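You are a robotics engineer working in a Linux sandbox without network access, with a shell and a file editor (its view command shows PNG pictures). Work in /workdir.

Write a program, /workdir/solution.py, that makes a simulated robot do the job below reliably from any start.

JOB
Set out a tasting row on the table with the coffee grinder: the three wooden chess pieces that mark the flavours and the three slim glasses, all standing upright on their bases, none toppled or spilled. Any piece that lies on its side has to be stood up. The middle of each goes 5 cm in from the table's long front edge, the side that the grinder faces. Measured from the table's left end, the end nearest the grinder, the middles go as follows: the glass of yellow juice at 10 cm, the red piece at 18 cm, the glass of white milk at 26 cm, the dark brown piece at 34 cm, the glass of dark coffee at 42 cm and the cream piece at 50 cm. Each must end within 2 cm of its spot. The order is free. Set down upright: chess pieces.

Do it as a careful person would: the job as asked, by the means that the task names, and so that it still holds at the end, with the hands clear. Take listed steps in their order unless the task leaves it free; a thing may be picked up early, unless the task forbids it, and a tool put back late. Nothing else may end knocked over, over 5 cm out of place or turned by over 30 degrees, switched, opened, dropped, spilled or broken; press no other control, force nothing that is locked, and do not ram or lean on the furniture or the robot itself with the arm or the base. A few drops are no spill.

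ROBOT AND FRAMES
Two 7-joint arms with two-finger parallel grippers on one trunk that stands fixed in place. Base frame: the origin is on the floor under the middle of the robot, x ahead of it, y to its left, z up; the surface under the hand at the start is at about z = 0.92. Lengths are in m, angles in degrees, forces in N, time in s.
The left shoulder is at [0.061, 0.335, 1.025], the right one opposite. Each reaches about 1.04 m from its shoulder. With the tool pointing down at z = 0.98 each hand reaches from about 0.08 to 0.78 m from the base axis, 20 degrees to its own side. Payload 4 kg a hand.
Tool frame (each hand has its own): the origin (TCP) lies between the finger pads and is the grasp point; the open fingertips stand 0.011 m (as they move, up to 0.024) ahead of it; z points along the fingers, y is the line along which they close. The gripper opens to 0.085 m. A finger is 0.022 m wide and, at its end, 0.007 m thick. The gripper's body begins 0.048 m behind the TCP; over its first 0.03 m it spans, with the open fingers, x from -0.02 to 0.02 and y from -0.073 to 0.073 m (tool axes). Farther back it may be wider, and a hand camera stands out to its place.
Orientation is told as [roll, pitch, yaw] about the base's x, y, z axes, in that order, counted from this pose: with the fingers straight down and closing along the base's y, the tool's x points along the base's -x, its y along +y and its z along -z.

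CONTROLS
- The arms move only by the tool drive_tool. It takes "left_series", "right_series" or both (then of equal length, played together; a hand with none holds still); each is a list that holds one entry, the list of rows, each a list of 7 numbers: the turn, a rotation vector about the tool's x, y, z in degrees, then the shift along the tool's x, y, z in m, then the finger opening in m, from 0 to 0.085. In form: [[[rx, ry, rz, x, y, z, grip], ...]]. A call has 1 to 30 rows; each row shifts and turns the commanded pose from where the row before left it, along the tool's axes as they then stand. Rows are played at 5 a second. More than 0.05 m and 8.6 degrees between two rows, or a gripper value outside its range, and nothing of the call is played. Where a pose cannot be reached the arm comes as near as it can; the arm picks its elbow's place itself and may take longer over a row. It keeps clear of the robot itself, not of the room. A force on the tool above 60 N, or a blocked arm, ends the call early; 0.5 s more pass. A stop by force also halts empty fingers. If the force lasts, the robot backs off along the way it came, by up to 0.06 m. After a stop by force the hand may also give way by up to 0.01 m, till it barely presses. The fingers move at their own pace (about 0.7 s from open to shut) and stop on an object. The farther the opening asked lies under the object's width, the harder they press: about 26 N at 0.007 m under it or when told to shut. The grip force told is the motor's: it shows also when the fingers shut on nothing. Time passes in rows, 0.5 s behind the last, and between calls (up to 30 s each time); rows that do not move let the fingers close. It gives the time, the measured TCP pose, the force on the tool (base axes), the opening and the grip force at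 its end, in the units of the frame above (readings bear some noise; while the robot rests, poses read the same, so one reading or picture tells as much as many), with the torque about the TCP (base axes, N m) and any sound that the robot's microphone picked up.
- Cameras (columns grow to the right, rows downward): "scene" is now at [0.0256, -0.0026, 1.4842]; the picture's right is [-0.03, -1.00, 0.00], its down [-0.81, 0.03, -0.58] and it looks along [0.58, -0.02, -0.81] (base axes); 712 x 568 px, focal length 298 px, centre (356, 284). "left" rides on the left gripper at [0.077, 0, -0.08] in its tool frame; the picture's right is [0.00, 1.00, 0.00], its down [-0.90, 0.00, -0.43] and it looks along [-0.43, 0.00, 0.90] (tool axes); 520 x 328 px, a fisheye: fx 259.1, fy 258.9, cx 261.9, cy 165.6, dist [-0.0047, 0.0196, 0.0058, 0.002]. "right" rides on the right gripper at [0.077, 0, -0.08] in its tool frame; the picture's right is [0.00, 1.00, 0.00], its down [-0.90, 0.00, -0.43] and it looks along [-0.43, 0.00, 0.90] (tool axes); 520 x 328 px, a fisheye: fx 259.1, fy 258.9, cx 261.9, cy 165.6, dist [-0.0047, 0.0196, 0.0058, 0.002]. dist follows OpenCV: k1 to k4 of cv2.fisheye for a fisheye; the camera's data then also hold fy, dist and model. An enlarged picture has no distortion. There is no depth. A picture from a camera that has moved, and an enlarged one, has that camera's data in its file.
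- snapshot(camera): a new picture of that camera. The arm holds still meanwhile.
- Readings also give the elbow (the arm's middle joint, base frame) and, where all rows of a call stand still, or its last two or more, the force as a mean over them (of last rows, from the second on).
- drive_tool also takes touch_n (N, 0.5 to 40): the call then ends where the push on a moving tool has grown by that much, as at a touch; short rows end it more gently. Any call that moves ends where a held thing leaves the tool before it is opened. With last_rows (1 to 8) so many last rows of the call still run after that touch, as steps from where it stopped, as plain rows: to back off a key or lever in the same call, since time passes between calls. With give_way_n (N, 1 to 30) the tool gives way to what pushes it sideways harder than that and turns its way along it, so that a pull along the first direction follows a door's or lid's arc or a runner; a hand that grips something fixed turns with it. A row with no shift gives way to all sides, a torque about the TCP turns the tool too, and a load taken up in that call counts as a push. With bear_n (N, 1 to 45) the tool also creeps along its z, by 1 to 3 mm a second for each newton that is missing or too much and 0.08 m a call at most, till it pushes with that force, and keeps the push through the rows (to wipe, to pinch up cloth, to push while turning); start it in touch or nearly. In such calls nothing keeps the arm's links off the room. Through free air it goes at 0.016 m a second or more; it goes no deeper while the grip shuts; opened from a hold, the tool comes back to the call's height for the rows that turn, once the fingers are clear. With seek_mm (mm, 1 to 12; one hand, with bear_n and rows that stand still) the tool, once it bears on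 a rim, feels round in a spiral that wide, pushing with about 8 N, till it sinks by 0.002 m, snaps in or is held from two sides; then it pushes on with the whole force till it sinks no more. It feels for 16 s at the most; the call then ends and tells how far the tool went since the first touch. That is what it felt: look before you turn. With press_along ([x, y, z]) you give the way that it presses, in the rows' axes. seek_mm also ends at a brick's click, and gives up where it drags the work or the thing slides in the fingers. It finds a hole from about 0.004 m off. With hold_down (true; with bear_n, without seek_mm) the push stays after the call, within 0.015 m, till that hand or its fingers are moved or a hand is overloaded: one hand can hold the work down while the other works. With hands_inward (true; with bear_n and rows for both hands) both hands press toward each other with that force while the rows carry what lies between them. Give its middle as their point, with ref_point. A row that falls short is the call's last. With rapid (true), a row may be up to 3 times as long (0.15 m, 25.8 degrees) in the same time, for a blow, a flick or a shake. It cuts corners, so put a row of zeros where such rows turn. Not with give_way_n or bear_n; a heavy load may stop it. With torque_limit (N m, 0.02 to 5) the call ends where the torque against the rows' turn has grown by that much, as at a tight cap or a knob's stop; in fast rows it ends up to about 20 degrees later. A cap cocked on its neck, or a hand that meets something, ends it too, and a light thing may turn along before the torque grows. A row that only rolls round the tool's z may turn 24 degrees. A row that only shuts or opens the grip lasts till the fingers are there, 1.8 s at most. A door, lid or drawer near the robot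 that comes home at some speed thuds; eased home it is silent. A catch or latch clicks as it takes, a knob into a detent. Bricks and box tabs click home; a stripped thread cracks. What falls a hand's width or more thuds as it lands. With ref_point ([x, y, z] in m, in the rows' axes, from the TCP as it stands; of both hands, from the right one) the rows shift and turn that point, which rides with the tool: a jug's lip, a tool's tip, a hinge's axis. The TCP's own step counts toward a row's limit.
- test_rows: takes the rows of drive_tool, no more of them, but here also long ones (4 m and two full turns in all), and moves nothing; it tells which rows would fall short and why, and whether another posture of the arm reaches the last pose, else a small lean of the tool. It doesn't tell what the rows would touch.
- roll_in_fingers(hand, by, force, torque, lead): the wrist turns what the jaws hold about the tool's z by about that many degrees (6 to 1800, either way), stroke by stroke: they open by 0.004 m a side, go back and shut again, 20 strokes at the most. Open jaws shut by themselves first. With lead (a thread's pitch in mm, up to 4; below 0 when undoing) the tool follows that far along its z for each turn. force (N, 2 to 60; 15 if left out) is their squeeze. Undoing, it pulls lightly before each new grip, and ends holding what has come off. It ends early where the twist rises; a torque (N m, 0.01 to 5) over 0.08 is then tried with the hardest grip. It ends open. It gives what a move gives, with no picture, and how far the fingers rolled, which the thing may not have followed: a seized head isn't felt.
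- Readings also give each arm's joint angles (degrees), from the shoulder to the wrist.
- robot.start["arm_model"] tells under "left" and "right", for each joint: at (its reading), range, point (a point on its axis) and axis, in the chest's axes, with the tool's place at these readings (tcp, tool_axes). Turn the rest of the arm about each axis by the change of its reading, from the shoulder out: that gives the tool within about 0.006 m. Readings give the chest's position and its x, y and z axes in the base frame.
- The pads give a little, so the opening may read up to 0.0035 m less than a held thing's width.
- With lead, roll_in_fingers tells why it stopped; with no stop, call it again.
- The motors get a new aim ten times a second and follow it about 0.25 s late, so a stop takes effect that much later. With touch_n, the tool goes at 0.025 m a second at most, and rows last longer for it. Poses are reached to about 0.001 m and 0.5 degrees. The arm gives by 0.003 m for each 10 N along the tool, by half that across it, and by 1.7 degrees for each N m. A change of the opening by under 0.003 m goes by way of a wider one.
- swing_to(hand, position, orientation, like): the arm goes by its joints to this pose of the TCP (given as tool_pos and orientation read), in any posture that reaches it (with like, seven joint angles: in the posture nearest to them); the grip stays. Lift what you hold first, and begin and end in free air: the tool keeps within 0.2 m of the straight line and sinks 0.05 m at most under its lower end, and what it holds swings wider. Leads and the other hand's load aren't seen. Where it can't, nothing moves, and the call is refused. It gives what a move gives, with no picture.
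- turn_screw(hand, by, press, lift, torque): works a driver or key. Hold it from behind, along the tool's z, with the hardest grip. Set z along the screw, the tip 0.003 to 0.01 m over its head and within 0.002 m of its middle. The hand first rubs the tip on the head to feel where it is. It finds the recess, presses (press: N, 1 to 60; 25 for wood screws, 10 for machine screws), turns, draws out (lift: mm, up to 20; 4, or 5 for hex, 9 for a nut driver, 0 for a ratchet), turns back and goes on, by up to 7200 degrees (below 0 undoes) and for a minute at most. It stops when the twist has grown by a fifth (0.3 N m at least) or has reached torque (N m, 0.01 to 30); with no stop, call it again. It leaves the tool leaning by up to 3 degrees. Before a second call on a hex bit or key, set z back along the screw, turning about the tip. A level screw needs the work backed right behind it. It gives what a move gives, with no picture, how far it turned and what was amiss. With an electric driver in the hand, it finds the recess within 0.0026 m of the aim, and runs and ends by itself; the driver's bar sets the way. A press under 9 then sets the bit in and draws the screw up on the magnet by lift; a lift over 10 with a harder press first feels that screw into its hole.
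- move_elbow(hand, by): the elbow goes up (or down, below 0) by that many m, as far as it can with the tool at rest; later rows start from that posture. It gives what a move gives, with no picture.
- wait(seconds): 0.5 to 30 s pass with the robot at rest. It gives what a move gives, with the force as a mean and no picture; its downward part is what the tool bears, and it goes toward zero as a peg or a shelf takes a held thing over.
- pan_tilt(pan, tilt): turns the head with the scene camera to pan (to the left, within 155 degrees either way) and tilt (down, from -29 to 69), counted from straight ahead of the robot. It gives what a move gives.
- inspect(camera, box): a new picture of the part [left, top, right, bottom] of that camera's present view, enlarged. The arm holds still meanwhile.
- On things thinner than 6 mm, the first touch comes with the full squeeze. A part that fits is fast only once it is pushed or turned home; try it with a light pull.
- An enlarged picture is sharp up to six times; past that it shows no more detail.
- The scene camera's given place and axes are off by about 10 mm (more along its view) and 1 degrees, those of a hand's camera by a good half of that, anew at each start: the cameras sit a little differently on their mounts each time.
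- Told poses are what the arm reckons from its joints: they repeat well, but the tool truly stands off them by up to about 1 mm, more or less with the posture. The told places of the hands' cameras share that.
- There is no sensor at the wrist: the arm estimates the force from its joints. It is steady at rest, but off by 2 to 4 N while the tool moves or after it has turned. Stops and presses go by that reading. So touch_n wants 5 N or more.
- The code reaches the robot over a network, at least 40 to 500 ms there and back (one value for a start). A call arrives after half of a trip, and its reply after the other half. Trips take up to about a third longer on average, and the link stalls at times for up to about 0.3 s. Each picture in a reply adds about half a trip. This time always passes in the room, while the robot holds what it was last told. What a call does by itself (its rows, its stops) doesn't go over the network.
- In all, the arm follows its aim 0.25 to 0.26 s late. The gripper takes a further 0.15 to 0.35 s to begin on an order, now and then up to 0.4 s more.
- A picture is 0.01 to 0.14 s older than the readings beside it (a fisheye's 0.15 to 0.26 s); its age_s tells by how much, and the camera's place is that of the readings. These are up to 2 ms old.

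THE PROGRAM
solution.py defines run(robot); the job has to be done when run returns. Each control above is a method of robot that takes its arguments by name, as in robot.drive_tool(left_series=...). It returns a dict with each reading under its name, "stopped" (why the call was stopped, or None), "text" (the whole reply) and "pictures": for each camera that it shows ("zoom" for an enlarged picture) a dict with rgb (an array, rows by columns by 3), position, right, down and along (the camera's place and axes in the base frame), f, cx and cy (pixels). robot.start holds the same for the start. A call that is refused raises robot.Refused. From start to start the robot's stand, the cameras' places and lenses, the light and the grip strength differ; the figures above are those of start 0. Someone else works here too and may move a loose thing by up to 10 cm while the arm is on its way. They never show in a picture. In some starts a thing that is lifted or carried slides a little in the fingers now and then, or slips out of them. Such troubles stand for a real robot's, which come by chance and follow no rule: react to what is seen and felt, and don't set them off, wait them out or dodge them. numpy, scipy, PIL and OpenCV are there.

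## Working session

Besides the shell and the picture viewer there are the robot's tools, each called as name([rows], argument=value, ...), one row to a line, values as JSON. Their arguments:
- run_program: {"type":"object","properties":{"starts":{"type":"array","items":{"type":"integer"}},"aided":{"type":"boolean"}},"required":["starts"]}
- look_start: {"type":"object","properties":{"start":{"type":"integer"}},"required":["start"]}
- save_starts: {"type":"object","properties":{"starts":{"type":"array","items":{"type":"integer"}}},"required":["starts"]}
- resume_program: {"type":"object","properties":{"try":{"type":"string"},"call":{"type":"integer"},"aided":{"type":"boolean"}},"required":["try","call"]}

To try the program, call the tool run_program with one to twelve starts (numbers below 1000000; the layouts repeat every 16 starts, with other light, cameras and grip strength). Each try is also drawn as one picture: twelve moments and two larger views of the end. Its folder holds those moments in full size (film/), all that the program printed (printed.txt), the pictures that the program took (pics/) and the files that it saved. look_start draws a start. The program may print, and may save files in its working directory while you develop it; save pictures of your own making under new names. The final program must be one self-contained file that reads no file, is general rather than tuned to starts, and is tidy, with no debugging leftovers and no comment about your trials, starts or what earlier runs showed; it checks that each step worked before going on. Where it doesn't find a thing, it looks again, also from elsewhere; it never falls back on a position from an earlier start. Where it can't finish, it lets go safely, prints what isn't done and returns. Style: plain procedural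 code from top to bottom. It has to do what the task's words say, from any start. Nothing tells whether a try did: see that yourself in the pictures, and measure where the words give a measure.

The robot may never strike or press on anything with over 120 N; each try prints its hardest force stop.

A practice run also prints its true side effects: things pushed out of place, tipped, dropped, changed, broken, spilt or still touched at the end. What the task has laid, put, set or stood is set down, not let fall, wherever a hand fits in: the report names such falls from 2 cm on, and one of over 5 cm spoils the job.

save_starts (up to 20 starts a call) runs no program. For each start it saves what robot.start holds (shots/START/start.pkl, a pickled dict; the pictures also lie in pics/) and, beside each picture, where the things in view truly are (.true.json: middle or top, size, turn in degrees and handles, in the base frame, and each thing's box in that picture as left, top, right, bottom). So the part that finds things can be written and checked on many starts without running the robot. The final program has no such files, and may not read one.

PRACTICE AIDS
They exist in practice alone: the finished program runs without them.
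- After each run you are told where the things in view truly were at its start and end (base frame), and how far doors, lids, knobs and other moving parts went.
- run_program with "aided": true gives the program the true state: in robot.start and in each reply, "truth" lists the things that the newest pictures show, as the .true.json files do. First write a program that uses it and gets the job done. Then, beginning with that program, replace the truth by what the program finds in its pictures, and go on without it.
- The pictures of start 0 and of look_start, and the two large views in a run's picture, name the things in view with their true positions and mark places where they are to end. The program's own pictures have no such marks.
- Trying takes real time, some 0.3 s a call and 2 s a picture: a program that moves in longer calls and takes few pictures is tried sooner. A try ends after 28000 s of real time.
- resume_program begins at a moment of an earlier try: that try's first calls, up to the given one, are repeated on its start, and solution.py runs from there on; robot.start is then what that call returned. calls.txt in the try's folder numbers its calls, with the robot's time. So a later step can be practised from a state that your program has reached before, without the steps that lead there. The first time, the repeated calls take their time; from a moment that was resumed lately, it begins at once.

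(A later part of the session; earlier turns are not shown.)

```bash
cd /workdir && sed -n 1,420p solution.py
```

```text
"""Sets out a tasting row of three glasses and three upright chess pieces.

The hand cameras measure the table and what stands on it, and the head camera
keeps track of the six things. Each is looked at closely, carried low to its
spot and set down by touch. A lying piece is taken by its collar and turned
upright; if the hand has no room for that, it is first laid in the open.

A thing's pose is (foot, axis): the middle of its base, and the way to its top.
A hand's pose is [x, y, z, heading, pitch]: the heading points to the camera's
side of the hand, and the pitch raises the fingers from straight down that way.
"""
from contextlib import suppress
from itertools import combinations, cycle, product
from types import SimpleNamespace

import cv2
import numpy as np
from scipy import ndimage
from scipy.optimize import least_squares, minimize
from scipy.spatial import cKDTree
from scipy.spatial.transform import Rotation

UP = np.array([0.0, 0.0, 1.0])
TABLE_Z = 0.92
WORK_LENGTH, WORK_DEPTH = 0.96, 0.46  # the stretch of the table up to the espresso machine

ROW_DEPTH = 0.05
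ROW = {"red": 0.18, "cream": 0.50, "dark": 0.34, "juice": 0.10, "milk": 0.26, "coffee": 0.42}
PIECES = ("red", "cream", "dark")
GLASSES = ("juice", "milk", "coffee")
ROW_SHIFT = -0.005  # the row is aimed a little toward the left end, well within its 2 cm
TOLERANCE = 0.01

# Outlines as (height, radius); of a glass it is the drink that shows.
STEM = [(0, 10.8), (5, 11), (9.5, 10), (13, 7.3), (18, 4.6)]
BISHOP = np.array(STEM + [(28, 3.3), (30.5, 6.8), (36, 3.8), (40, 6.1), (43.5, 5.7), (47, 2.2), (50, 1.5)]) / 1000
QUEEN = np.array(STEM + [(31, 3.3), (33.5, 6.8), (37, 4), (43, 5.7), (47, 7), (51, 2.3), (54, 1.5)]) / 1000
DRINK = np.array([(11, 15), (20, 17.5), (30, 18.3), (41, 18)]) / 1000
GLASS = np.array([(0, 15), (15, 18), (30, 19.5), (45, 19.5), (60, 19), (75, 18), (88, 17), (98, 16)]) / 1000
OUTLINE = {"red": QUEEN, "cream": BISHOP, "dark": BISHOP, "juice": DRINK, "milk": DRINK, "coffee": DRINK}
COLLAR = 0.031
LYING_RISE, LYING_HEIGHT = -5, 0.0085  # of a lying piece's axis and middle

# Ranges of log brightness, saturation and hue (degrees), relative to the table top's colour.
COLOUR = {
    "red": ((-9, 9), (0.55, 9), (-28, 0)),
    "cream": ((-0.7, 9), (0.13, 0.55), (41, 78)),
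    "dark": ((-9, -0.1), (0.105, 0.75), (-12, 21)),
    "juice": ((-0.5, 9), (0.18, 9), (60, 85)),
    "milk": ((0.2, 1.2), (0.04, 0.13), (28, 80)),
    "coffee": ((-9, -0.2), (0.04, 0.7), (-70, 8)),
    "edge band": ((-1.2, 9), (0.25, 9), (25, 65)),
}

SIDE = {"left": 1, "right": -1}
SHOULDER = np.array([0.061, 0.335, 1.025])
UPPER_ARM, FOREARM, HAND_LENGTH = 0.42, 0.314, 0.31
WIDE_OPEN = 0.085
CARRY_HEIGHT = 0.012
HOVER_Z = TABLE_Z + 0.16

# From where a hand looks at the table: (distance in from the front edge, height, pitch).
STANCES = {"edge": (-0.10, 0.20, 36), "across": (0.01, 0.23, 50), "down": (0.14, 0.25, 30)}

COST_LIMITS = (9, 16, 30)  # easy moves come first, as they may clear the way for awkward ones
MOST_GOES = 10  # at any one thing


class Trouble(Exception):
    """A step did not work out."""


# ---------------------------------------------------------------- pictures

def direction(heading, rise=0.0):
    heading, rise = np.radians(heading), np.radians(rise)
    return np.array([np.cos(rise) * np.cos(heading), np.cos(rise) * np.sin(heading), np.sin(rise)])


def heading_of(vector):
    return np.degrees(np.arctan2(vector[1], vector[0]))


def rise_of(axis):
    return np.degrees(np.arcsin(np.clip(axis[2], -1, 1)))


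def upright(pose):
    return pose[1][2] > 0.9


def grid(*ticks):
    return np.stack(np.meshgrid(*ticks, indexing="ij"), -1).reshape(-1, len(ticks))


def rings(outline, foot, axis, count=20):
    """Points on a turned shape, one ring for each entry of its outline."""
    across = np.linalg.svd(axis[None])[2][1:]
    angles = np.linspace(0, 2 * np.pi, count, endpoint=False)
    circle = np.column_stack([np.cos(angles), np.sin(angles)]) @ across
    return foot + outline[:, :1, None] * axis + outline[:, 1:, None] * circle


def pinhole_view(picture):
    rgb, f = picture["rgb"], picture["f"]
    lens = np.array([[f, 0, picture["cx"]], [0, picture.get("fy", f), picture["cy"]], [0, 0, 1]])
    if "dist" in picture:
        plain = np.array([[f, 0, 340], [0, f, 210], [0, 0, 1]])
        rgb = cv2.fisheye.undistortImage(rgb, lens, np.array(picture["dist"], float),
                                         Knew=plain, new_size=(680, 420))
        lens = plain
    axes = np.column_stack([picture["right"], picture["down"], picture["along"]])
    return SimpleNamespace(rgb=rgb.astype(np.float32), lens=lens, axes=axes,
                           at=np.array(picture["position"], float), white=None, masks={})


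def project(view, points):
    local = (points - view.at) @ view.axes @ view.lens.T
    return local[..., :2] / np.maximum(local[..., 2:], 1e-3)


def on_level(view, pixels, z):
    rays = np.insert(np.asarray(pixels, float), 2, 1, axis=-1) @ (view.axes @ np.linalg.inv(view.lens)).T
    return view.at + rays * ((z - view.at[2]) / rays[..., 2])[..., None]


def in_view(view, points, border=0):
    pixels = project(view, points)
    return np.all((pixels > border) & (pixels < np.array(view.rgb.shape[1::-1]) - 1 - border), axis=-1)


def pixels_per_metre(view, point):
    return view.lens[0, 0] / max((point - view.at) @ view.axes[:, 2], 0.05)


def sample(image, pixels):
    return ndimage.map_coordinates(image, [pixels[..., 1], pixels[..., 0]], order=1)


def table_colour(views, points):
    """The median colour at points of the table top."""
    pixels = [project(view, points[in_view(view, points)]).astype(int) for view in views]
    return np.median(np.vstack([view.rgb[p[:, 1], p[:, 0]] for view, p in zip(views, pixels)]), axis=0)


def tones(view, blur):
    """Log brightness, saturation and hue of each pixel, relative to the table top's colour."""
    logs = np.log(cv2.GaussianBlur(view.rgb, (0, 0), blur) / view.white + 0.04)
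    reddish, yellowish = logs[..., 0] - logs[..., 1], logs[..., 1] - logs[..., 2]
    return logs.mean(2), np.hypot(reddish, yellowish), np.degrees(np.arctan2(yellowish, reddish))


def likeness(view, name):
    """How well each pixel fits a colour, from 0 to 1."""
    if name not in view.masks:
        per_mm = view.lens[0, 0] * abs(view.axes[2, 2]) / (view.at[2] - TABLE_Z) / 1000
        blur = max(0.8, (1.8 if name in GLASSES else 1.0) * min(per_mm, 1.5))
        features = tones(view, blur)
        fit = 1.0
        for value, (low, high), soft in zip(features, COLOUR[name], (0.2, 0.4 * COLOUR[name][1][0], 6)):
            fit = fit * np.clip(np.minimum(value - low, high - value) / soft + 0.5, 0, 1)
        fit = ndimage.grey_closing(fit, 2 * int(blur) + 3)
        if name in ("cream", "dark", "coffee"):  # mirror images in brushed steel have no crisp edges
            steps = ndimage.maximum_filter(ndimage.morphological_gradient(features[0], 3), int(20 * per_mm) + 1)
            fit *= np.clip(steps / 0.12 - 1, 0, 1)
        view.masks[name] = fit.astype(np.float32)
    return view.masks[name]


def silhouette(view, outline, pose, origin, size):
    """A turned shape as it would show in a square window of the picture."""
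    fine = 3 if size < 150 else 1
    pixels = (project(view, rings(outline, *pose)) - origin + 0.5) * fine - 0.5
    pixels = np.round(np.clip(pixels, -5000, 5000) * 16).astype(np.int32)
    mask = np.zeros((size * fine, size * fine), np.uint8)
    for pair in np.hstack([pixels[:-1], pixels[1:]]):
        cv2.fillConvexPoly(mask, cv2.convexHull(pair), 1, shift=4)
    return cv2.resize(mask.astype(np.float32), (size, size), interpolation=cv2.INTER_AREA)


def window(image, origin, size):
    return cv2.warpAffine(image, np.float32([[1, 0, -origin[0]], [0, 1, -origin[1]]]), (size, size))


def halo(mask, width):
    return cv2.dilate(mask, np.ones((2 * int(width) + 1,) * 2, np.uint8)) - mask


def middle(name, pose):
    return pose[0] + pose[1] * OUTLINE[name][[0, -1], 0].mean()


def under(name, pose):
    return np.r_[middle(name, pose)[:2], TABLE_Z]


def resting_poses(name, place):
    """The ways in which the thing can rest on the table at that place."""
    poses = [(place, UP)]
    if name in PIECES:
        for heading in range(0, 360, 15):
            axis = direction(heading, LYING_RISE)
            poses.append((place + UP * LYING_HEIGHT - axis * OUTLINE[name][-1, 0] / 2, axis))
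    return poses


def search(view, name, place):
    """The best overlap of colour and outline within 4 cm of a place on the table, and its pose."""
    best = 0.0, (place, UP)
    if not in_view(view, place, -30):
        return best
    poses = resting_poses(name, place)
    centre = middle(name, poses[-1])
    scale = pixels_per_metre(view, centre)
    size, reach = int(0.11 * scale), int(0.04 * scale)
    origin = np.round(project(view, centre)) - size // 2
    patch = window(likeness(view, name), origin - reach, size + 2 * reach)
    if patch.sum() < (0.011 * scale) ** 2:
        return best
    for foot, axis in poses:
        mask = silhouette(view, OUTLINE[name], (foot, axis), origin, size)
        border = halo(mask, (0.014 if name in GLASSES else 0.008) * scale)
        if name in GLASSES:  # a drink's surface may mirror the lights, so it counts for less
            mask -= 0.7 * silhouette(view, DRINK[[-1, -1]], (foot, axis), origin, size)
        inside, around = (cv2.matchTemplate(patch, part, cv2.TM_CCORR) for part in (mask, border))
        _, score, _, peak = cv2.minMaxLoc(inside / (mask.sum() + around + 1))
        if score > best[0]:
            moved = on_level(view, project(view, centre) + peak - reach, centre[2])
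            best = score, (foot + moved - centre, axis)
    return best


def refine(views, name, pose_of, spread, hidden=None):
    """Fits the numbers that pose_of turns into a pose; spread is how far each may be off zero."""
    spread = np.array(spread)
    centre = middle(name, pose_of(0 * spread))
    windows = []
    for view in views:
        scale = pixels_per_metre(view, centre)
        size = int(0.09 * scale)
        origin = np.round(project(view, centre)) - size // 2
        mask = silhouette(view, OUTLINE[name], pose_of(0 * spread), origin, size)
        colour = window(likeness(view, name), origin, size) * (mask + halo(mask, 0.008 * scale))
        shown = 1 if hidden is None else 1 - window(hidden, origin, size)
        windows.append((view, origin, size, colour * shown, shown))

    def overlap(numbers):
        scores = []
        for view, origin, size, colour, shown in windows:
            mask = silhouette(view, OUTLINE[name], pose_of(numbers * spread), origin, size) * shown
            both = (mask * colour).sum()
            scores.append(both / (mask.sum() + colour.sum() - both + 1))
        return np.mean(scores)

    numbers = 0 * spread
    for step in (0.7, -0.3):
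        simplex = numbers + step * np.vstack([0 * spread, np.eye(len(spread))])
        numbers = minimize(lambda n: 0.005 * n @ n - overlap(n), numbers, method="Nelder-Mead",
                           options=dict(initial_simplex=simplex, xatol=0.02, fatol=5e-4, maxfev=300)).x
    return overlap(numbers), pose_of(numbers * spread)


def refine_resting(views, name, pose):
    """Two views also tell whether a piece lies raised or propped on something."""
    foot, axis = pose
    centre = middle(name, pose)
    half = np.linalg.norm(centre - foot)

    def pose_of(numbers):
        x, y, turn, z, rise = np.pad(numbers, (0, 5 - len(numbers)))
        new_axis = direction(heading_of(axis) + turn, rise_of(axis) + rise)
        return centre + [x, y, z] - half * new_axis, new_axis

    free = 2 if upright(pose) else 3 if len(views) == 1 else 5
    return refine(views, name, pose_of, (0.006, 0.006, 12, 0.004, 5)[:free])


def find_rim(view, foot, reach=0.012):
    """How plainly the rim of a glass shows that stands within reach of foot, and the glass's pose."""
    height, radius = GLASS[-1]
    blur = max(0.7, 0.00025 * pixels_per_metre(view, foot + UP * height))
    grey = np.log(cv2.GaussianBlur(view.rgb.mean(2), (0, 0), blur) + 5)
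    circles = rings(grid([height], radius + np.array([-0.9, -0.2, 0.8, 2, 3.2, 4.4]) / 1000), np.zeros(3), UP, 32)
    for ticks in (np.arange(-reach, reach, 0.0008), np.arange(-5, 6) * 0.0002):
        feet = foot + grid(ticks, ticks, [0])
        values = sample(grey, project(view, feet[:, None, None] + circles))
        scores = np.tanh(2 * (np.ptp(values[:, :4], axis=1) - np.ptp(values[:, 3:], axis=1))).mean(1)
        foot = feet[np.argmax(scores)]
    return scores.max(), (foot, UP)


def locate(view, name, place):
    """Like search, but a drink only counts with the rim of its glass above it."""
    score, pose = search(view, name, place)
    if name in GLASSES and score > 0.3:
        rim, pose = find_rim(view, pose[0])
        score *= min(rim / 0.24, 1)
    return score, pose


def finger_mask(view, opening, margin):
    """The part of a hand camera's picture that its own fingers cover."""
    position, axes = view.tool
    tip = 0.024 - 0.013 * (opening / WIDE_OPEN) ** 2 + margin
    inner = opening / 2 - margin
    corners = np.vstack([grid([-0.011, 0.011], [inner, opening / 2 + 0.012], [tip, -0.027]),
                         grid([-0.02, 0.02], [inner + 0.01, 0.09], [-0.025, -0.06])])
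    mask = np.zeros(view.rgb.shape[:2], np.float32)
    for mirror in ([1, 1, 1], [1, -1, 1]):
        pixels = project(view, position + (corners * mirror) @ axes.T)
        cv2.fillConvexPoly(mask, cv2.convexHull(np.round(pixels).astype(np.int32)), 1)
    return mask


def mount_offset(views, opening):
    """How far a hand's camera sits from its told place, from the edges of the open finger pads."""
    grey = np.median([view.rgb.mean(2) for view in views], axis=0)
    grey = cv2.GaussianBlur(np.log(grey + 10), (0, 0), 0.8)
    edges = np.array([  # from, to, and the way from the dark side to the light side, in mm
        [(11, 1.2, -26), (11, 1.2, 9), (0, 1, 0)], [(-9, 0, 11), (9, 0, 11), (0, 0, 1)],
        [(-11, 0, -26), (-11, 0, 9), (0, -1, 0)], [(11, 1.5, -26.5), (11, 7, -26.5), (0, 0, 1)],
        [(11, 7.5, -26), (11, 7.5, -2), (0, -1, 0)]]) / 1000
    points = np.linspace(edges[:, 0], edges[:, 1], 8) + [0, opening / 2, 0]
    position, axes = views[-1].tool
    offset = np.zeros(3)
    for step, gap in ((0.002, 1.5), (0.0003, 0.6)):
        offsets = offset + grid(*[np.arange(-11, 12) * step] * 3)
        scores = 0
        for mirror in ([1, 1, 1], [1, -1, 1]):
            sides = np.stack([points + gap * edges[:, 2], points - gap * edges[:, 2]]) * mirror
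            seen = position + (sides.reshape(2, 1, -1, 3) - offsets[:, None]) @ axes.T
            light, dark = sample(grey, project(views[-1], seen))
            scores = scores + np.tanh(3 * (light - dark)).mean(1)
        offset = offsets[np.argmax(scores)]
    return offset


def mount_turn(views):
    """How a hand's camera is turned on its mount, from features that its views share."""
    sift = cv2.SIFT_create(contrastThreshold=0.015)
    features = []
    for view in views:
        keys, descriptors = sift.detectAndCompute(view.rgb.mean(2).astype(np.uint8), None)
        features.append((np.array([(*key.pt, 1) for key in keys]) @ np.linalg.inv(view.lens).T, descriptors))
    pairs = []
    for i, j in combinations(range(len(views)), 2):
        matches = cv2.BFMatcher().knnMatch(features[i][1], features[j][1], k=2)
        matches = [m for m, second in matches if m.distance < 0.7 * second.distance]
        rays = features[i][0][[m.queryIdx for m in matches]], features[j][0][[m.trainIdx for m in matches]]
        moving = np.linalg.norm(rays[0] - rays[1], axis=1) > 0.04
        pairs.append((views[i], views[j], rays[0][moving], rays[1][moving]))

    def misses(turn):
        turn_matrix = Rotation.from_rotvec(turn).as_matrix()
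        angles = [0.1 * turn]
        for first, second, rays, other_rays in pairs:
            normals = np.cross(second.at - first.at, rays @ (first.axes @ turn_matrix).T)
            other_rays = other_rays @ (second.axes @ turn_matrix).T
            angles.append((normals * other_rays).sum(1) / np.linalg.norm(normals, axis=1))
        return np.concatenate(angles)

    turn = np.zeros(3)
    for scale in (0.006, 0.0015):
        turn = least_squares(misses, turn, loss="cauchy", f_scale=scale, x_scale=0.01).x
    return Rotation.from_rotvec(turn).as_matrix()


def find_table(views, near, reach):
    """The table's front left corner and the heading of its depth, from its wooden edge band."""
    depths, lengths = np.arange(-reach, reach, 0.001), np.arange(-0.8, 0.3, 0.002)
    bands = [likeness(view, "edge band") for view in views]
    best = 0.0, None, None, None
    for heading in np.arange(-12, 12.01, 0.25):
        axes = np.array([direction(heading), direction(heading + 90)])
        points = (near + grid(depths, lengths[::5]) @ axes).reshape(len(depths), -1, 3)
        band = np.mean([sample(b, project(view, points)) for b, view in zip(bands, views)], axis=(0, 2))
        drop = -ndimage.gaussian_filter1d(band, 2, order=1)
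        if drop.max() > best[0]:
            best = drop.max(), heading, axes, depths[np.argmax(drop)]
    _, heading, axes, depth = best
    if heading is None:
        return None
    points = (near + grid(depth + np.arange(-0.005, 0.002, 0.001), lengths) @ axes).reshape(-1, len(lengths), 3)
    band = np.max([sample(b, project(view, points)) for b, view in zip(bands, views)], axis=(0, 1))
    end = np.argmax(np.cumsum(band - 0.4))
    if band[:end].sum() < 100 or end > len(lengths) - 10:
        return None
    across_end = lengths[end] + np.arange(-0.015, 0.025, 0.0005)
    points = near + grid(depth + np.linspace(0.01, 0.1, 30), across_end) @ axes
    view = views[len(views) // 2]
    profile = np.median(sample(view.rgb.mean(2), project(view, points)).reshape(30, -1), axis=0)
    step = np.argmax(np.abs(ndimage.gaussian_filter1d(profile, 3, order=1)))
    return near + np.array([depth, across_end[step]]) @ axes, heading


def shows_bare_table(view, points):
    """For each point, whether the view looks through it onto the plain table top."""
    brightness, saturation, _ = tones(view, 1.2)
    bare = (np.abs(brightness) < 0.35) & (saturation < 0.06) & (ndimage.morphological_gradient(brightness, 5) < 0.12)
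    return sample(bare.astype(np.float32), project(view, points)) > 0.5


def stereo_points(views):
    """Points on the edges of whatever rises from the table, by matching views level by level."""
    levels = TABLE_Z + np.r_[-0.9, -0.7, -0.5, -0.35, -0.25, -0.17, -0.11, -0.07, -0.04, -0.02,
                             np.arange(-0.008, 0.23, 0.004)]
    size = views[0].rgb.shape[1::-1]
    greys = [np.log(view.rgb.mean(2) + 15) for view in views]
    details = [np.tanh(8 * (cv2.GaussianBlur(g, (0, 0), 1) - cv2.GaussianBlur(g, (0, 0), 3))) for g in greys]
    usable = cv2.erode((np.max([v.rgb.max(2) for v in views], axis=0) > 5).astype(np.float32), np.ones((13, 13)))
    usable *= 1 - finger_mask(views[0], WIDE_OPEN, 0.003)
    clouds = []
    for view, detail in zip(views, details):
        others = sorted(range(len(views)), key=lambda i: np.linalg.norm(views[i].at - view.at))[1:6]
        energy = cv2.blur(detail * detail, (7, 7))
        corners = np.float32([[200, 150], [480, 150], [480, 300], [200, 300]])
        best, best_level = np.zeros_like(detail), np.full_like(detail, TABLE_Z)
        for level in levels:
            total, count = 0, 0
            for i in others:
```

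```bash
cd /workdir && sed -n 420,860p solution.py
```

```text
            for i in others:
                there = project(views[i], on_level(view, corners, level)).astype(np.float32)
                warp = cv2.getPerspectiveTransform(there, corners)
                other = cv2.warpPerspective(details[i] * usable, warp, size)
                total += 2 * cv2.blur(detail * other, (7, 7)) / (energy + cv2.blur(other * other, (7, 7)) + 0.02)
                count += (other != 0).astype(np.float32)
            score = total / np.maximum(count, 3)
            best_level[score > best] = level
            best = np.maximum(best, score)
        rows, columns = np.nonzero((best > 0.68) & (np.abs(detail) * usable > 0.2) & (best_level > TABLE_Z + 0.011))
        clouds.append(on_level(view, np.column_stack([columns, rows]), best_level[rows, columns]))
    points = np.vstack(clouds)
    support = sum(cKDTree(cloud).query(points, distance_upper_bound=0.004)[0] < 1 for cloud in clouds)
    points = points[(support >= 3) & (sum(shows_bare_table(view, points) for view in views) < 2)]
    return points[cKDTree(points).query(points, k=[40], distance_upper_bound=0.008)[0][:, 0] < 1]


# ---------------------------------------------------------------- moving

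def tool_axes(poses):
    angles = np.asarray(poses, float)[..., 3:] * [1, -1]
    return Rotation.from_euler("ZY", angles, degrees=True).as_matrix() * [1, -1, -1]


def shifted(pose, shift):
    return pose + np.r_[shift, 0, 0]


def shoulder(hand):
    return SHOULDER * [1, SIDE[hand], 1]


def tool_frame(w, hand):
    turn = Rotation.from_euler("xyz", w.read[hand + "_orientation"], degrees=True)
    return np.array(w.read[hand + "_tool_pos"]), turn.as_matrix() * [-1, 1, -1]


def bearing(hand, points):
    return heading_of((points - shoulder(hand)).T)


def hand_pose(w, hand):
    """The measured pose, its heading within half a turn of the way the arm points."""
    position, axes = tool_frame(w, hand)
    ahead = bearing(hand, position)
    heading = ahead + (heading_of(axes[:, 1]) + 90 - ahead + 180) % 360 - 180
    return np.r_[position, heading, np.degrees(np.arctan2(axes[2, 0], -axes[2, 2]))]


def between(keys, step, turn):
    """Poses from the first key through the others, in even steps."""
    poses = [keys[0]]
    for start, end in zip(keys, keys[1:]):
        change = np.subtract(end, start)
        count = int(max(np.linalg.norm(change[:3]) / step, np.linalg.norm(change[3:]) / turn)) + 1
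        poses.extend(np.linspace(start, end, count + 1)[1:])
    return np.array(poses)


def series(w, hand, poses):
    position, axes = tool_frame(w, hand)
    rows = []
    for pose in poses:
        turn = Rotation.from_matrix(axes.T @ tool_axes(pose)).as_rotvec(degrees=True)
        rows.append(np.r_[turn, (pose[:3] - position) @ axes, w.grip[hand]].tolist())
        position, axes = pose[:3], tool_axes(pose)
    return {hand + "_series": [rows]}


def glide(w, hand, keys, step=0.035, turn=7, **guard):
    """Moves through the poses; false if the move was stopped on the way."""
    poses = between([hand_pose(w, hand), *keys], step, turn)
    for part in np.array_split(poses, -(-len(poses) // 26)):
        lead_in = between([hand_pose(w, hand), part[0]], 0.04, 7.5)[1:]
        reply = w.robot.drive_tool(**series(w, hand, [*lead_in, *part[1:]][:30]), **guard)
        w.read.update(reply)
        if reply["stopped"]:
            return False
    return True


def arrived(w, hand, pose):
    position, axes = tool_frame(w, hand)
    return (np.linalg.norm(position - pose[:3]) < 0.008
            and Rotation.from_matrix(axes.T @ tool_axes(pose)).magnitude() < np.radians(5))


def set_grip(w, hand, opening):
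    w.grip[hand] = opening
    w.read.update(w.robot.drive_tool(**{hand + "_series": [[[0, 0, 0, 0, 0, 0, opening]]]}))


def in_line(hand, point, distance=0.38, pitch=0):
    """A pose well above the table, with arm and hand heading for the point."""
    heading = bearing(hand, point)
    return np.r_[(shoulder(hand) + distance * direction(heading))[:2], HOVER_Z + 0.05, heading, pitch]


def swing(w, hand, pose):
    """Goes through free air to a pose in line with the arm, ending with the elbow straight up."""
    orientation = Rotation.from_matrix(tool_axes(pose) * [-1, 1, -1]).as_euler("xyz", degrees=True)
    posture = [float(-SIDE[hand] * pose[3]), 10, 0, 80, 0, 85, 0]
    try:
        w.read.update(w.robot.swing_to(hand=hand, position=pose[:3].tolist(),
                                       orientation=orientation.tolist(), like=posture))
    except w.robot.Refused:
        glide(w, hand, [pose])


def park(w, hand):
    """Puts the hand beside the robot, out of the head camera's view of the table."""
    swing(w, hand, shifted(in_line(hand, shoulder(hand) + direction(40 * SIDE[hand]), 0.23), UP * 0.03))


def withdraw(w):
    """Raises the hand that is out clear of everything and parks it."""
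    hand, w.busy = w.busy, None
    if not hand:
        return
    pose = hand_pose(w, hand)
    pose[2] = max(pose[2], HOVER_Z)
    glide(w, hand, [pose])
    w.grip[hand] = WIDE_OPEN
    if w.read[hand + "_joint angles"][5] < 0:
        # A wrist bent upward comes back through its straight position in line with the arm.
        glide(w, hand, [in_line(hand, pose[:3], 0.57, pose[4])])
        swing(w, hand, in_line(hand, pose[:3], 0.57, 15))
    glide(w, hand, [in_line(hand, pose[:3])])
    park(w, hand)


def bring_out(w, hand, toward):
    if w.busy != hand:
        withdraw(w)
        w.busy = hand
        swing(w, hand, in_line(hand, toward))


def lower_to_touch(w, hand, expected_z):
    """Lowers what is held until it bears on something; an early touch has to repeat to count."""
    for _ in range(6):
        pose = hand_pose(w, hand)
        goal = np.r_[pose[:2], min(expected_z, pose[2]) - 0.007, pose[3:]]
        if glide(w, hand, [goal], step=0.002, touch_n=5):
            return False
        z = hand_pose(w, hand)[2]
        if z < expected_z + 0.003 or pose[2] - z < 0.0015:
            return True
    return False


# ---------------------------------------------------------------- looking

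def on_table(w, length, depth):
    """The point that far from the table's left end and that far in from its front edge."""
    return (w.corner + np.multiply.outer(depth, direction(w.heading))
            + np.multiply.outer(length, direction(w.heading - 90)))


def table_coordinates(w, points):
    return (points - w.corner) @ direction(w.heading - 90), (points - w.corner) @ direction(w.heading)


def spot(w, name):
    return on_table(w, ROW[name] + ROW_SHIFT, ROW_DEPTH)


def correct(view, offset, turn):
    view.at = view.at + view.tool[1] @ offset
    view.axes = view.axes @ turn


def calibrate(w, camera, views, offset=np.zeros(3), turn=np.eye(3)):
    """Adds a correction of the camera's mount, for these views and for all later ones."""
    w.cameras[camera].offset += offset
    w.cameras[camera].turn = w.cameras[camera].turn @ turn
    for view in views:
        correct(view, offset, turn)


def view_from(w, camera, reply):
    picture = next(iter(reply["pictures"].values()))
    view = pinhole_view(picture)
    view.tool = tool_frame(w, camera) if camera in SIDE else (view.at, np.eye(3))
    view.white = w.cameras[camera].white
    correct(view, w.cameras[camera].offset, w.cameras[camera].turn)
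    return view


def look(w, camera):
    w.read.update(w.robot.wait(seconds=0.5))
    return view_from(w, camera, w.robot.snapshot(camera=camera))


def look_at(w, camera, point, radius):
    """An enlarged view of what lies within the radius of a point."""
    lens = w.robot.start["pictures"][camera]
    if camera in SIDE:
        w.read.update(w.robot.wait(seconds=0.5))
        position, axes = tool_frame(w, camera)
        point = (point - position) @ axes
    mount = w.cameras[camera]
    local = (point - mount.at - mount.offset) @ mount.axes
    distance = local[2]
    if "dist" in lens:
        distance = np.linalg.norm(local) * np.sinc(np.arccos(local[2] / np.linalg.norm(local)) / np.pi)
    size = np.array(lens["rgb"].shape[1::-1])
    half = min(lens["f"] * radius / distance, size[1] / 2)
    centre = np.clip([lens["cx"], lens["cy"]] + lens["f"] * local[:2] / distance, half, size - half)
    box = np.r_[centre - half, centre + half].astype(int).tolist()
    return view_from(w, camera, w.robot.inspect(camera=camera, box=box))


def head_views(w):
    return [look_at(w, "scene", on_table(w, length, 0.15), 0.27) for length in (0.25, 0.72)]


def plausible(w, view, name, pose):
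    """A thing has to be on the table, and a drink in the picture is no chess piece."""
    centre = middle(name, pose)
    if name in GLASSES:
        return min(table_coordinates(w, centre)) > 0.015
    drinks = np.reshape([middle(glass, w.things[glass]) for glass in GLASSES if glass in w.things], (-1, 3))
    apart = np.linalg.norm(project(view, drinks) - project(view, centre), axis=1) / pixels_per_metre(view, centre)
    return min(table_coordinates(w, centre)) > 0 and all(apart > 0.022)


def find_thing(w, views, name, least):
    """The thing's pose, sought first where it was last seen and then farther and farther off."""
    places = on_table(w, *grid(np.arange(0.03, WORK_LENGTH, 0.06), np.arange(0.03, 0.4, 0.06)).T)
    last = under(name, w.things[name]) if name in w.things else places.mean(0)
    doubt = 0.6 if name in w.things else 0
    best = best_view = None
    for place in [last, *places[np.argsort(np.linalg.norm(places - last, axis=1))]]:
        for view in views:
            score, pose = locate(view, name, place)
            score -= doubt * min(np.linalg.norm(under(name, pose) - last), 0.25)
            if score > least and plausible(w, view, name, pose):
                least, best, best_view = score, pose, view
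        if least > 0.7:
            break
    return refine_resting([best_view], name, best)[1] if best and name in PIECES else best


def find_things(w, views, names, least=0.45):
    """Notes the poses of the things that the views show, and gives the names of the others."""
    unseen = []
    for name in sorted(names, key=lambda name: name in PIECES):
        pose = find_thing(w, views, name, least)
        if pose:
            w.things[name] = pose
        else:
            unseen.append(name)
    return unseen


def sight_table(w):
    """A first measure of the table, with the head camera."""
    for pan, tilt in ((0, 45), (15, 40), (-10, 55)):
        w.read.update(w.robot.pan_tilt(pan=pan, tilt=tilt))
        view = look(w, "scene")
        ahead = grid(np.arange(0.45, 0.7, 0.01), np.arange(-0.3, 0.3, 0.01), [TABLE_Z])
        view.white = table_colour([view], ahead)
        table = find_table([view], np.array([0.42, 0.45, TABLE_Z]), 0.2)
        if table:
            w.corner, w.heading = table
            head = w.cameras["scene"]
            head.at, head.axes, head.white = view.at, view.axes, view.white
            return
    raise Trouble("the table's front edge was not found")


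def lookout(w, length, stance):
    depth, height, pitch = STANCES[stance]
    return np.r_[on_table(w, length, depth) + UP * height, w.heading, pitch]


def tour(w, hand, stops):
    """The hand camera's views from each (length, stance)."""
    views = []
    bring_out(w, hand, on_table(w, stops[0][0], 0))
    for length, stance in stops:
        if not glide(w, hand, [lookout(w, length, stance)]):
            raise Trouble("the hand was stopped while looking round")
        views.append(look(w, hand))
    withdraw(w)
    return views


def survey(w, hand):
    """Views from along the hand's half of the table; they also calibrate its camera."""
    lengths = np.linspace(0.04, 0.46, 9) if hand == "left" else np.linspace(0.82, 0.48, 9)
    views = tour(w, hand, list(zip(lengths, cycle(STANCES))))
    for _ in range(2):
        calibrate(w, hand, views, offset=mount_offset(views, w.read[hand + "_grip_width"]))
        calibrate(w, hand, views, turn=mount_turn(views))
    top = on_table(w, *grid(np.arange(0.03, 0.6, 0.01), np.arange(0.03, 0.25, 0.01)).T)
    w.cameras[hand].white = table_colour(views, top)
    for view in views:
        view.white = w.cameras[hand].white
    return views


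def measure_table(w, edge_views):
    """A closer measure of the table, with the left hand's camera."""
    table = find_table(edge_views, w.corner, 0.06)
    if not table:
        table = find_table(tour(w, "left", [(length, "edge") for length in (0.0, 0.12, 0.3)]), w.corner, 0.12)
    if not table:
        raise Trouble("the hand camera did not find the table's corner")
    w.corner, w.heading = table


def align_head(w, views, seen, measured):
    """Corrects the head camera so that points it has seen fall where the hands measured them."""
    def misses(numbers):
        trial = SimpleNamespace(**vars(views[0]))
        correct(trial, numbers[:3] * 0.012, Rotation.from_rotvec(numbers[3:], degrees=True).as_matrix())
        return (project(trial, np.array(measured)) - project(views[0], np.array(seen))).ravel() / 2

    numbers = least_squares(lambda n: np.r_[misses(n), 0.5 * n], np.zeros(6), loss="soft_l1").x
    calibrate(w, "scene", views, numbers[:3] * 0.012, Rotation.from_rotvec(numbers[3:], degrees=True).as_matrix())


def body(name):
    return GLASS if name in GLASSES else OUTLINE[name]


def surfaces(w, names):
    """Points on those of the named things whose poses are known."""
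    shapes = [rings(body(name), *w.things[name]).reshape(-1, 3) for name in names if name in w.things]
    return np.vstack([np.empty((0, 3)), *shapes])


def solid_points(points):
    """Drops small stray clusters, and raises those high up, since they belong to tall machines."""
    voxels = tuple(((points - points.min(0)) / 0.005).astype(int).T)
    filled = np.zeros(np.max(voxels, axis=1) + 1, bool)
    filled[voxels] = True
    labels, count = ndimage.label(filled, np.ones((3, 3, 3)))
    cluster = labels[voxels]
    size = np.bincount(labels.ravel())[cluster]
    level = ndimage.mean(points[:, 2], cluster, np.arange(count) + 1)[cluster - 1]
    tall = (size > 70) & (level > TABLE_Z + 0.105)
    return (points + np.outer(tall, UP * 0.33))[size >= 20]


def obstacle_columns(w, points, things):
    """Fills the room under the points, leaving out those that belong to the six things."""
    length, depth = table_coordinates(w, points)
    points = points[(length > 0.02) & (length < WORK_LENGTH + 0.1) & (depth > 0.01) & (depth < WORK_DEPTH)]
    if not len(points):
        raise Trouble("the hand cameras made out nothing on the table")
    points = solid_points(points)
    for name, pose in things:
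        footprint = cKDTree(rings(body(name), *pose).reshape(-1, 3)[:, :2])
        points = points[footprint.query(points[:, :2])[0] > 0.016]
    cells, index = np.unique(np.round(points[:, :2] / 0.005), axis=0, return_inverse=True)
    tops = np.zeros(len(cells))
    np.maximum.at(tops, index.ravel(), points[:, 2])
    columns = [grid([x], [y], np.arange(top, TABLE_Z, -0.01)) for (x, y), top in zip(cells * 0.005, tops)]
    return np.vstack([np.empty((0, 3)), *columns])


def backdrop(w, views):
    """The brightness at points all over the table, left blank around the six things."""
    points = on_table(w, *grid(np.arange(0, WORK_LENGTH, 0.005), np.arange(0, 0.35, 0.005)).T)
    shades = []
    for view in views:
        covered = cKDTree(on_level(view, project(view, surfaces(w, ROW)), TABLE_Z)).query(points)[0] < 0.025
        shades.append(np.where(covered, np.nan, sample(tones(view, 2)[0], project(view, points))))
    return np.array(shades)


def map_obstacles(w, surveys):
    """Maps what else is on the table, and notes how that looks from the head."""
    earlier = list(w.things.items())
    points = np.vstack([stereo_points(views) for views in surveys])
    w.backdrop = backdrop(w, take_stock(w))
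    w.obstacles = obstacle_columns(w, points, earlier + list(w.things.items()))


def measure_scene(w):
    """Measures the table, the cameras' mounts and the obstacles."""
    for hand in SIDE:
        park(w, hand)
    sight_table(w)
    overhead = head_views(w)
    find_things(w, overhead, ROW)
    seen = [on_table(w, length, 0) for length in (0, 0.3)]
    left, right = (survey(w, hand) for hand in SIDE)
    measure_table(w, left[::len(STANCES)])
    measured = [on_table(w, length, 0) for length in (0, 0.3)]
    for name, pose in w.things.items():
        centre = middle(name, pose)
        view = min(left + right, key=lambda v: np.linalg.norm(v.at - centre))
        score, closer = search(view, name, under(name, pose))
        if score > 0.55:
            seen.append(centre)
            measured.append(middle(name, refine_resting([view], name, closer)[1]))
    align_head(w, overhead, seen, measured)
    w.things.clear()
    find_things(w, overhead, ROW)
    map_obstacles(w, [left, right])


def take_stock(w):
    """Finds all six things anew; what the head does not see, the hands look for. Gives the head's views."""
    overhead = head_views(w)
    w.missing = find_things(w, overhead, ROW)
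    for length, (stance, depth) in product((0.1, 0.25, 0.4, 0.5, 0.65, 0.8), (("edge", 0.08), ("down", 0.24))):
        if not w.missing:
            break
        hand, target = "left" if length < 0.45 else "right", on_table(w, length, depth)
        bring_out(w, hand, target)
        glide(w, hand, [lookout(w, length, stance)])
        w.missing = find_things(w, [look_at(w, hand, target, 0.2)], w.missing)
    withdraw(w)
    return overhead


def glance_round(w, hand, name):
    """Notes which of the other things have been moved meanwhile; true if any has."""
    before = {other: pose for other, pose in w.things.items() if other != name}
    find_things(w, [look(w, hand), *head_views(w)], before, 0.6)
    unmoved = {other: pose for other, pose in before.items()
               if np.linalg.norm(under(other, pose) - under(other, w.things[other])) < 0.02}
    w.things.update(unmoved)
    return len(unmoved) < len(before)


def look_closely(w, hand, name):
    """The thing's pose from straight above, and the view that showed it."""
    view = look_at(w, hand, middle(name, w.things[name]), 0.07)
    place = under(name, w.things[name])
    if name in GLASSES:
        score, pose = find_rim(view, place, 0.03)
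    else:
        score, pose = refine_resting([view], name, search(view, name, place)[1])
    if score < 0.5:
        raise Trouble("it is not where it was last seen")
```

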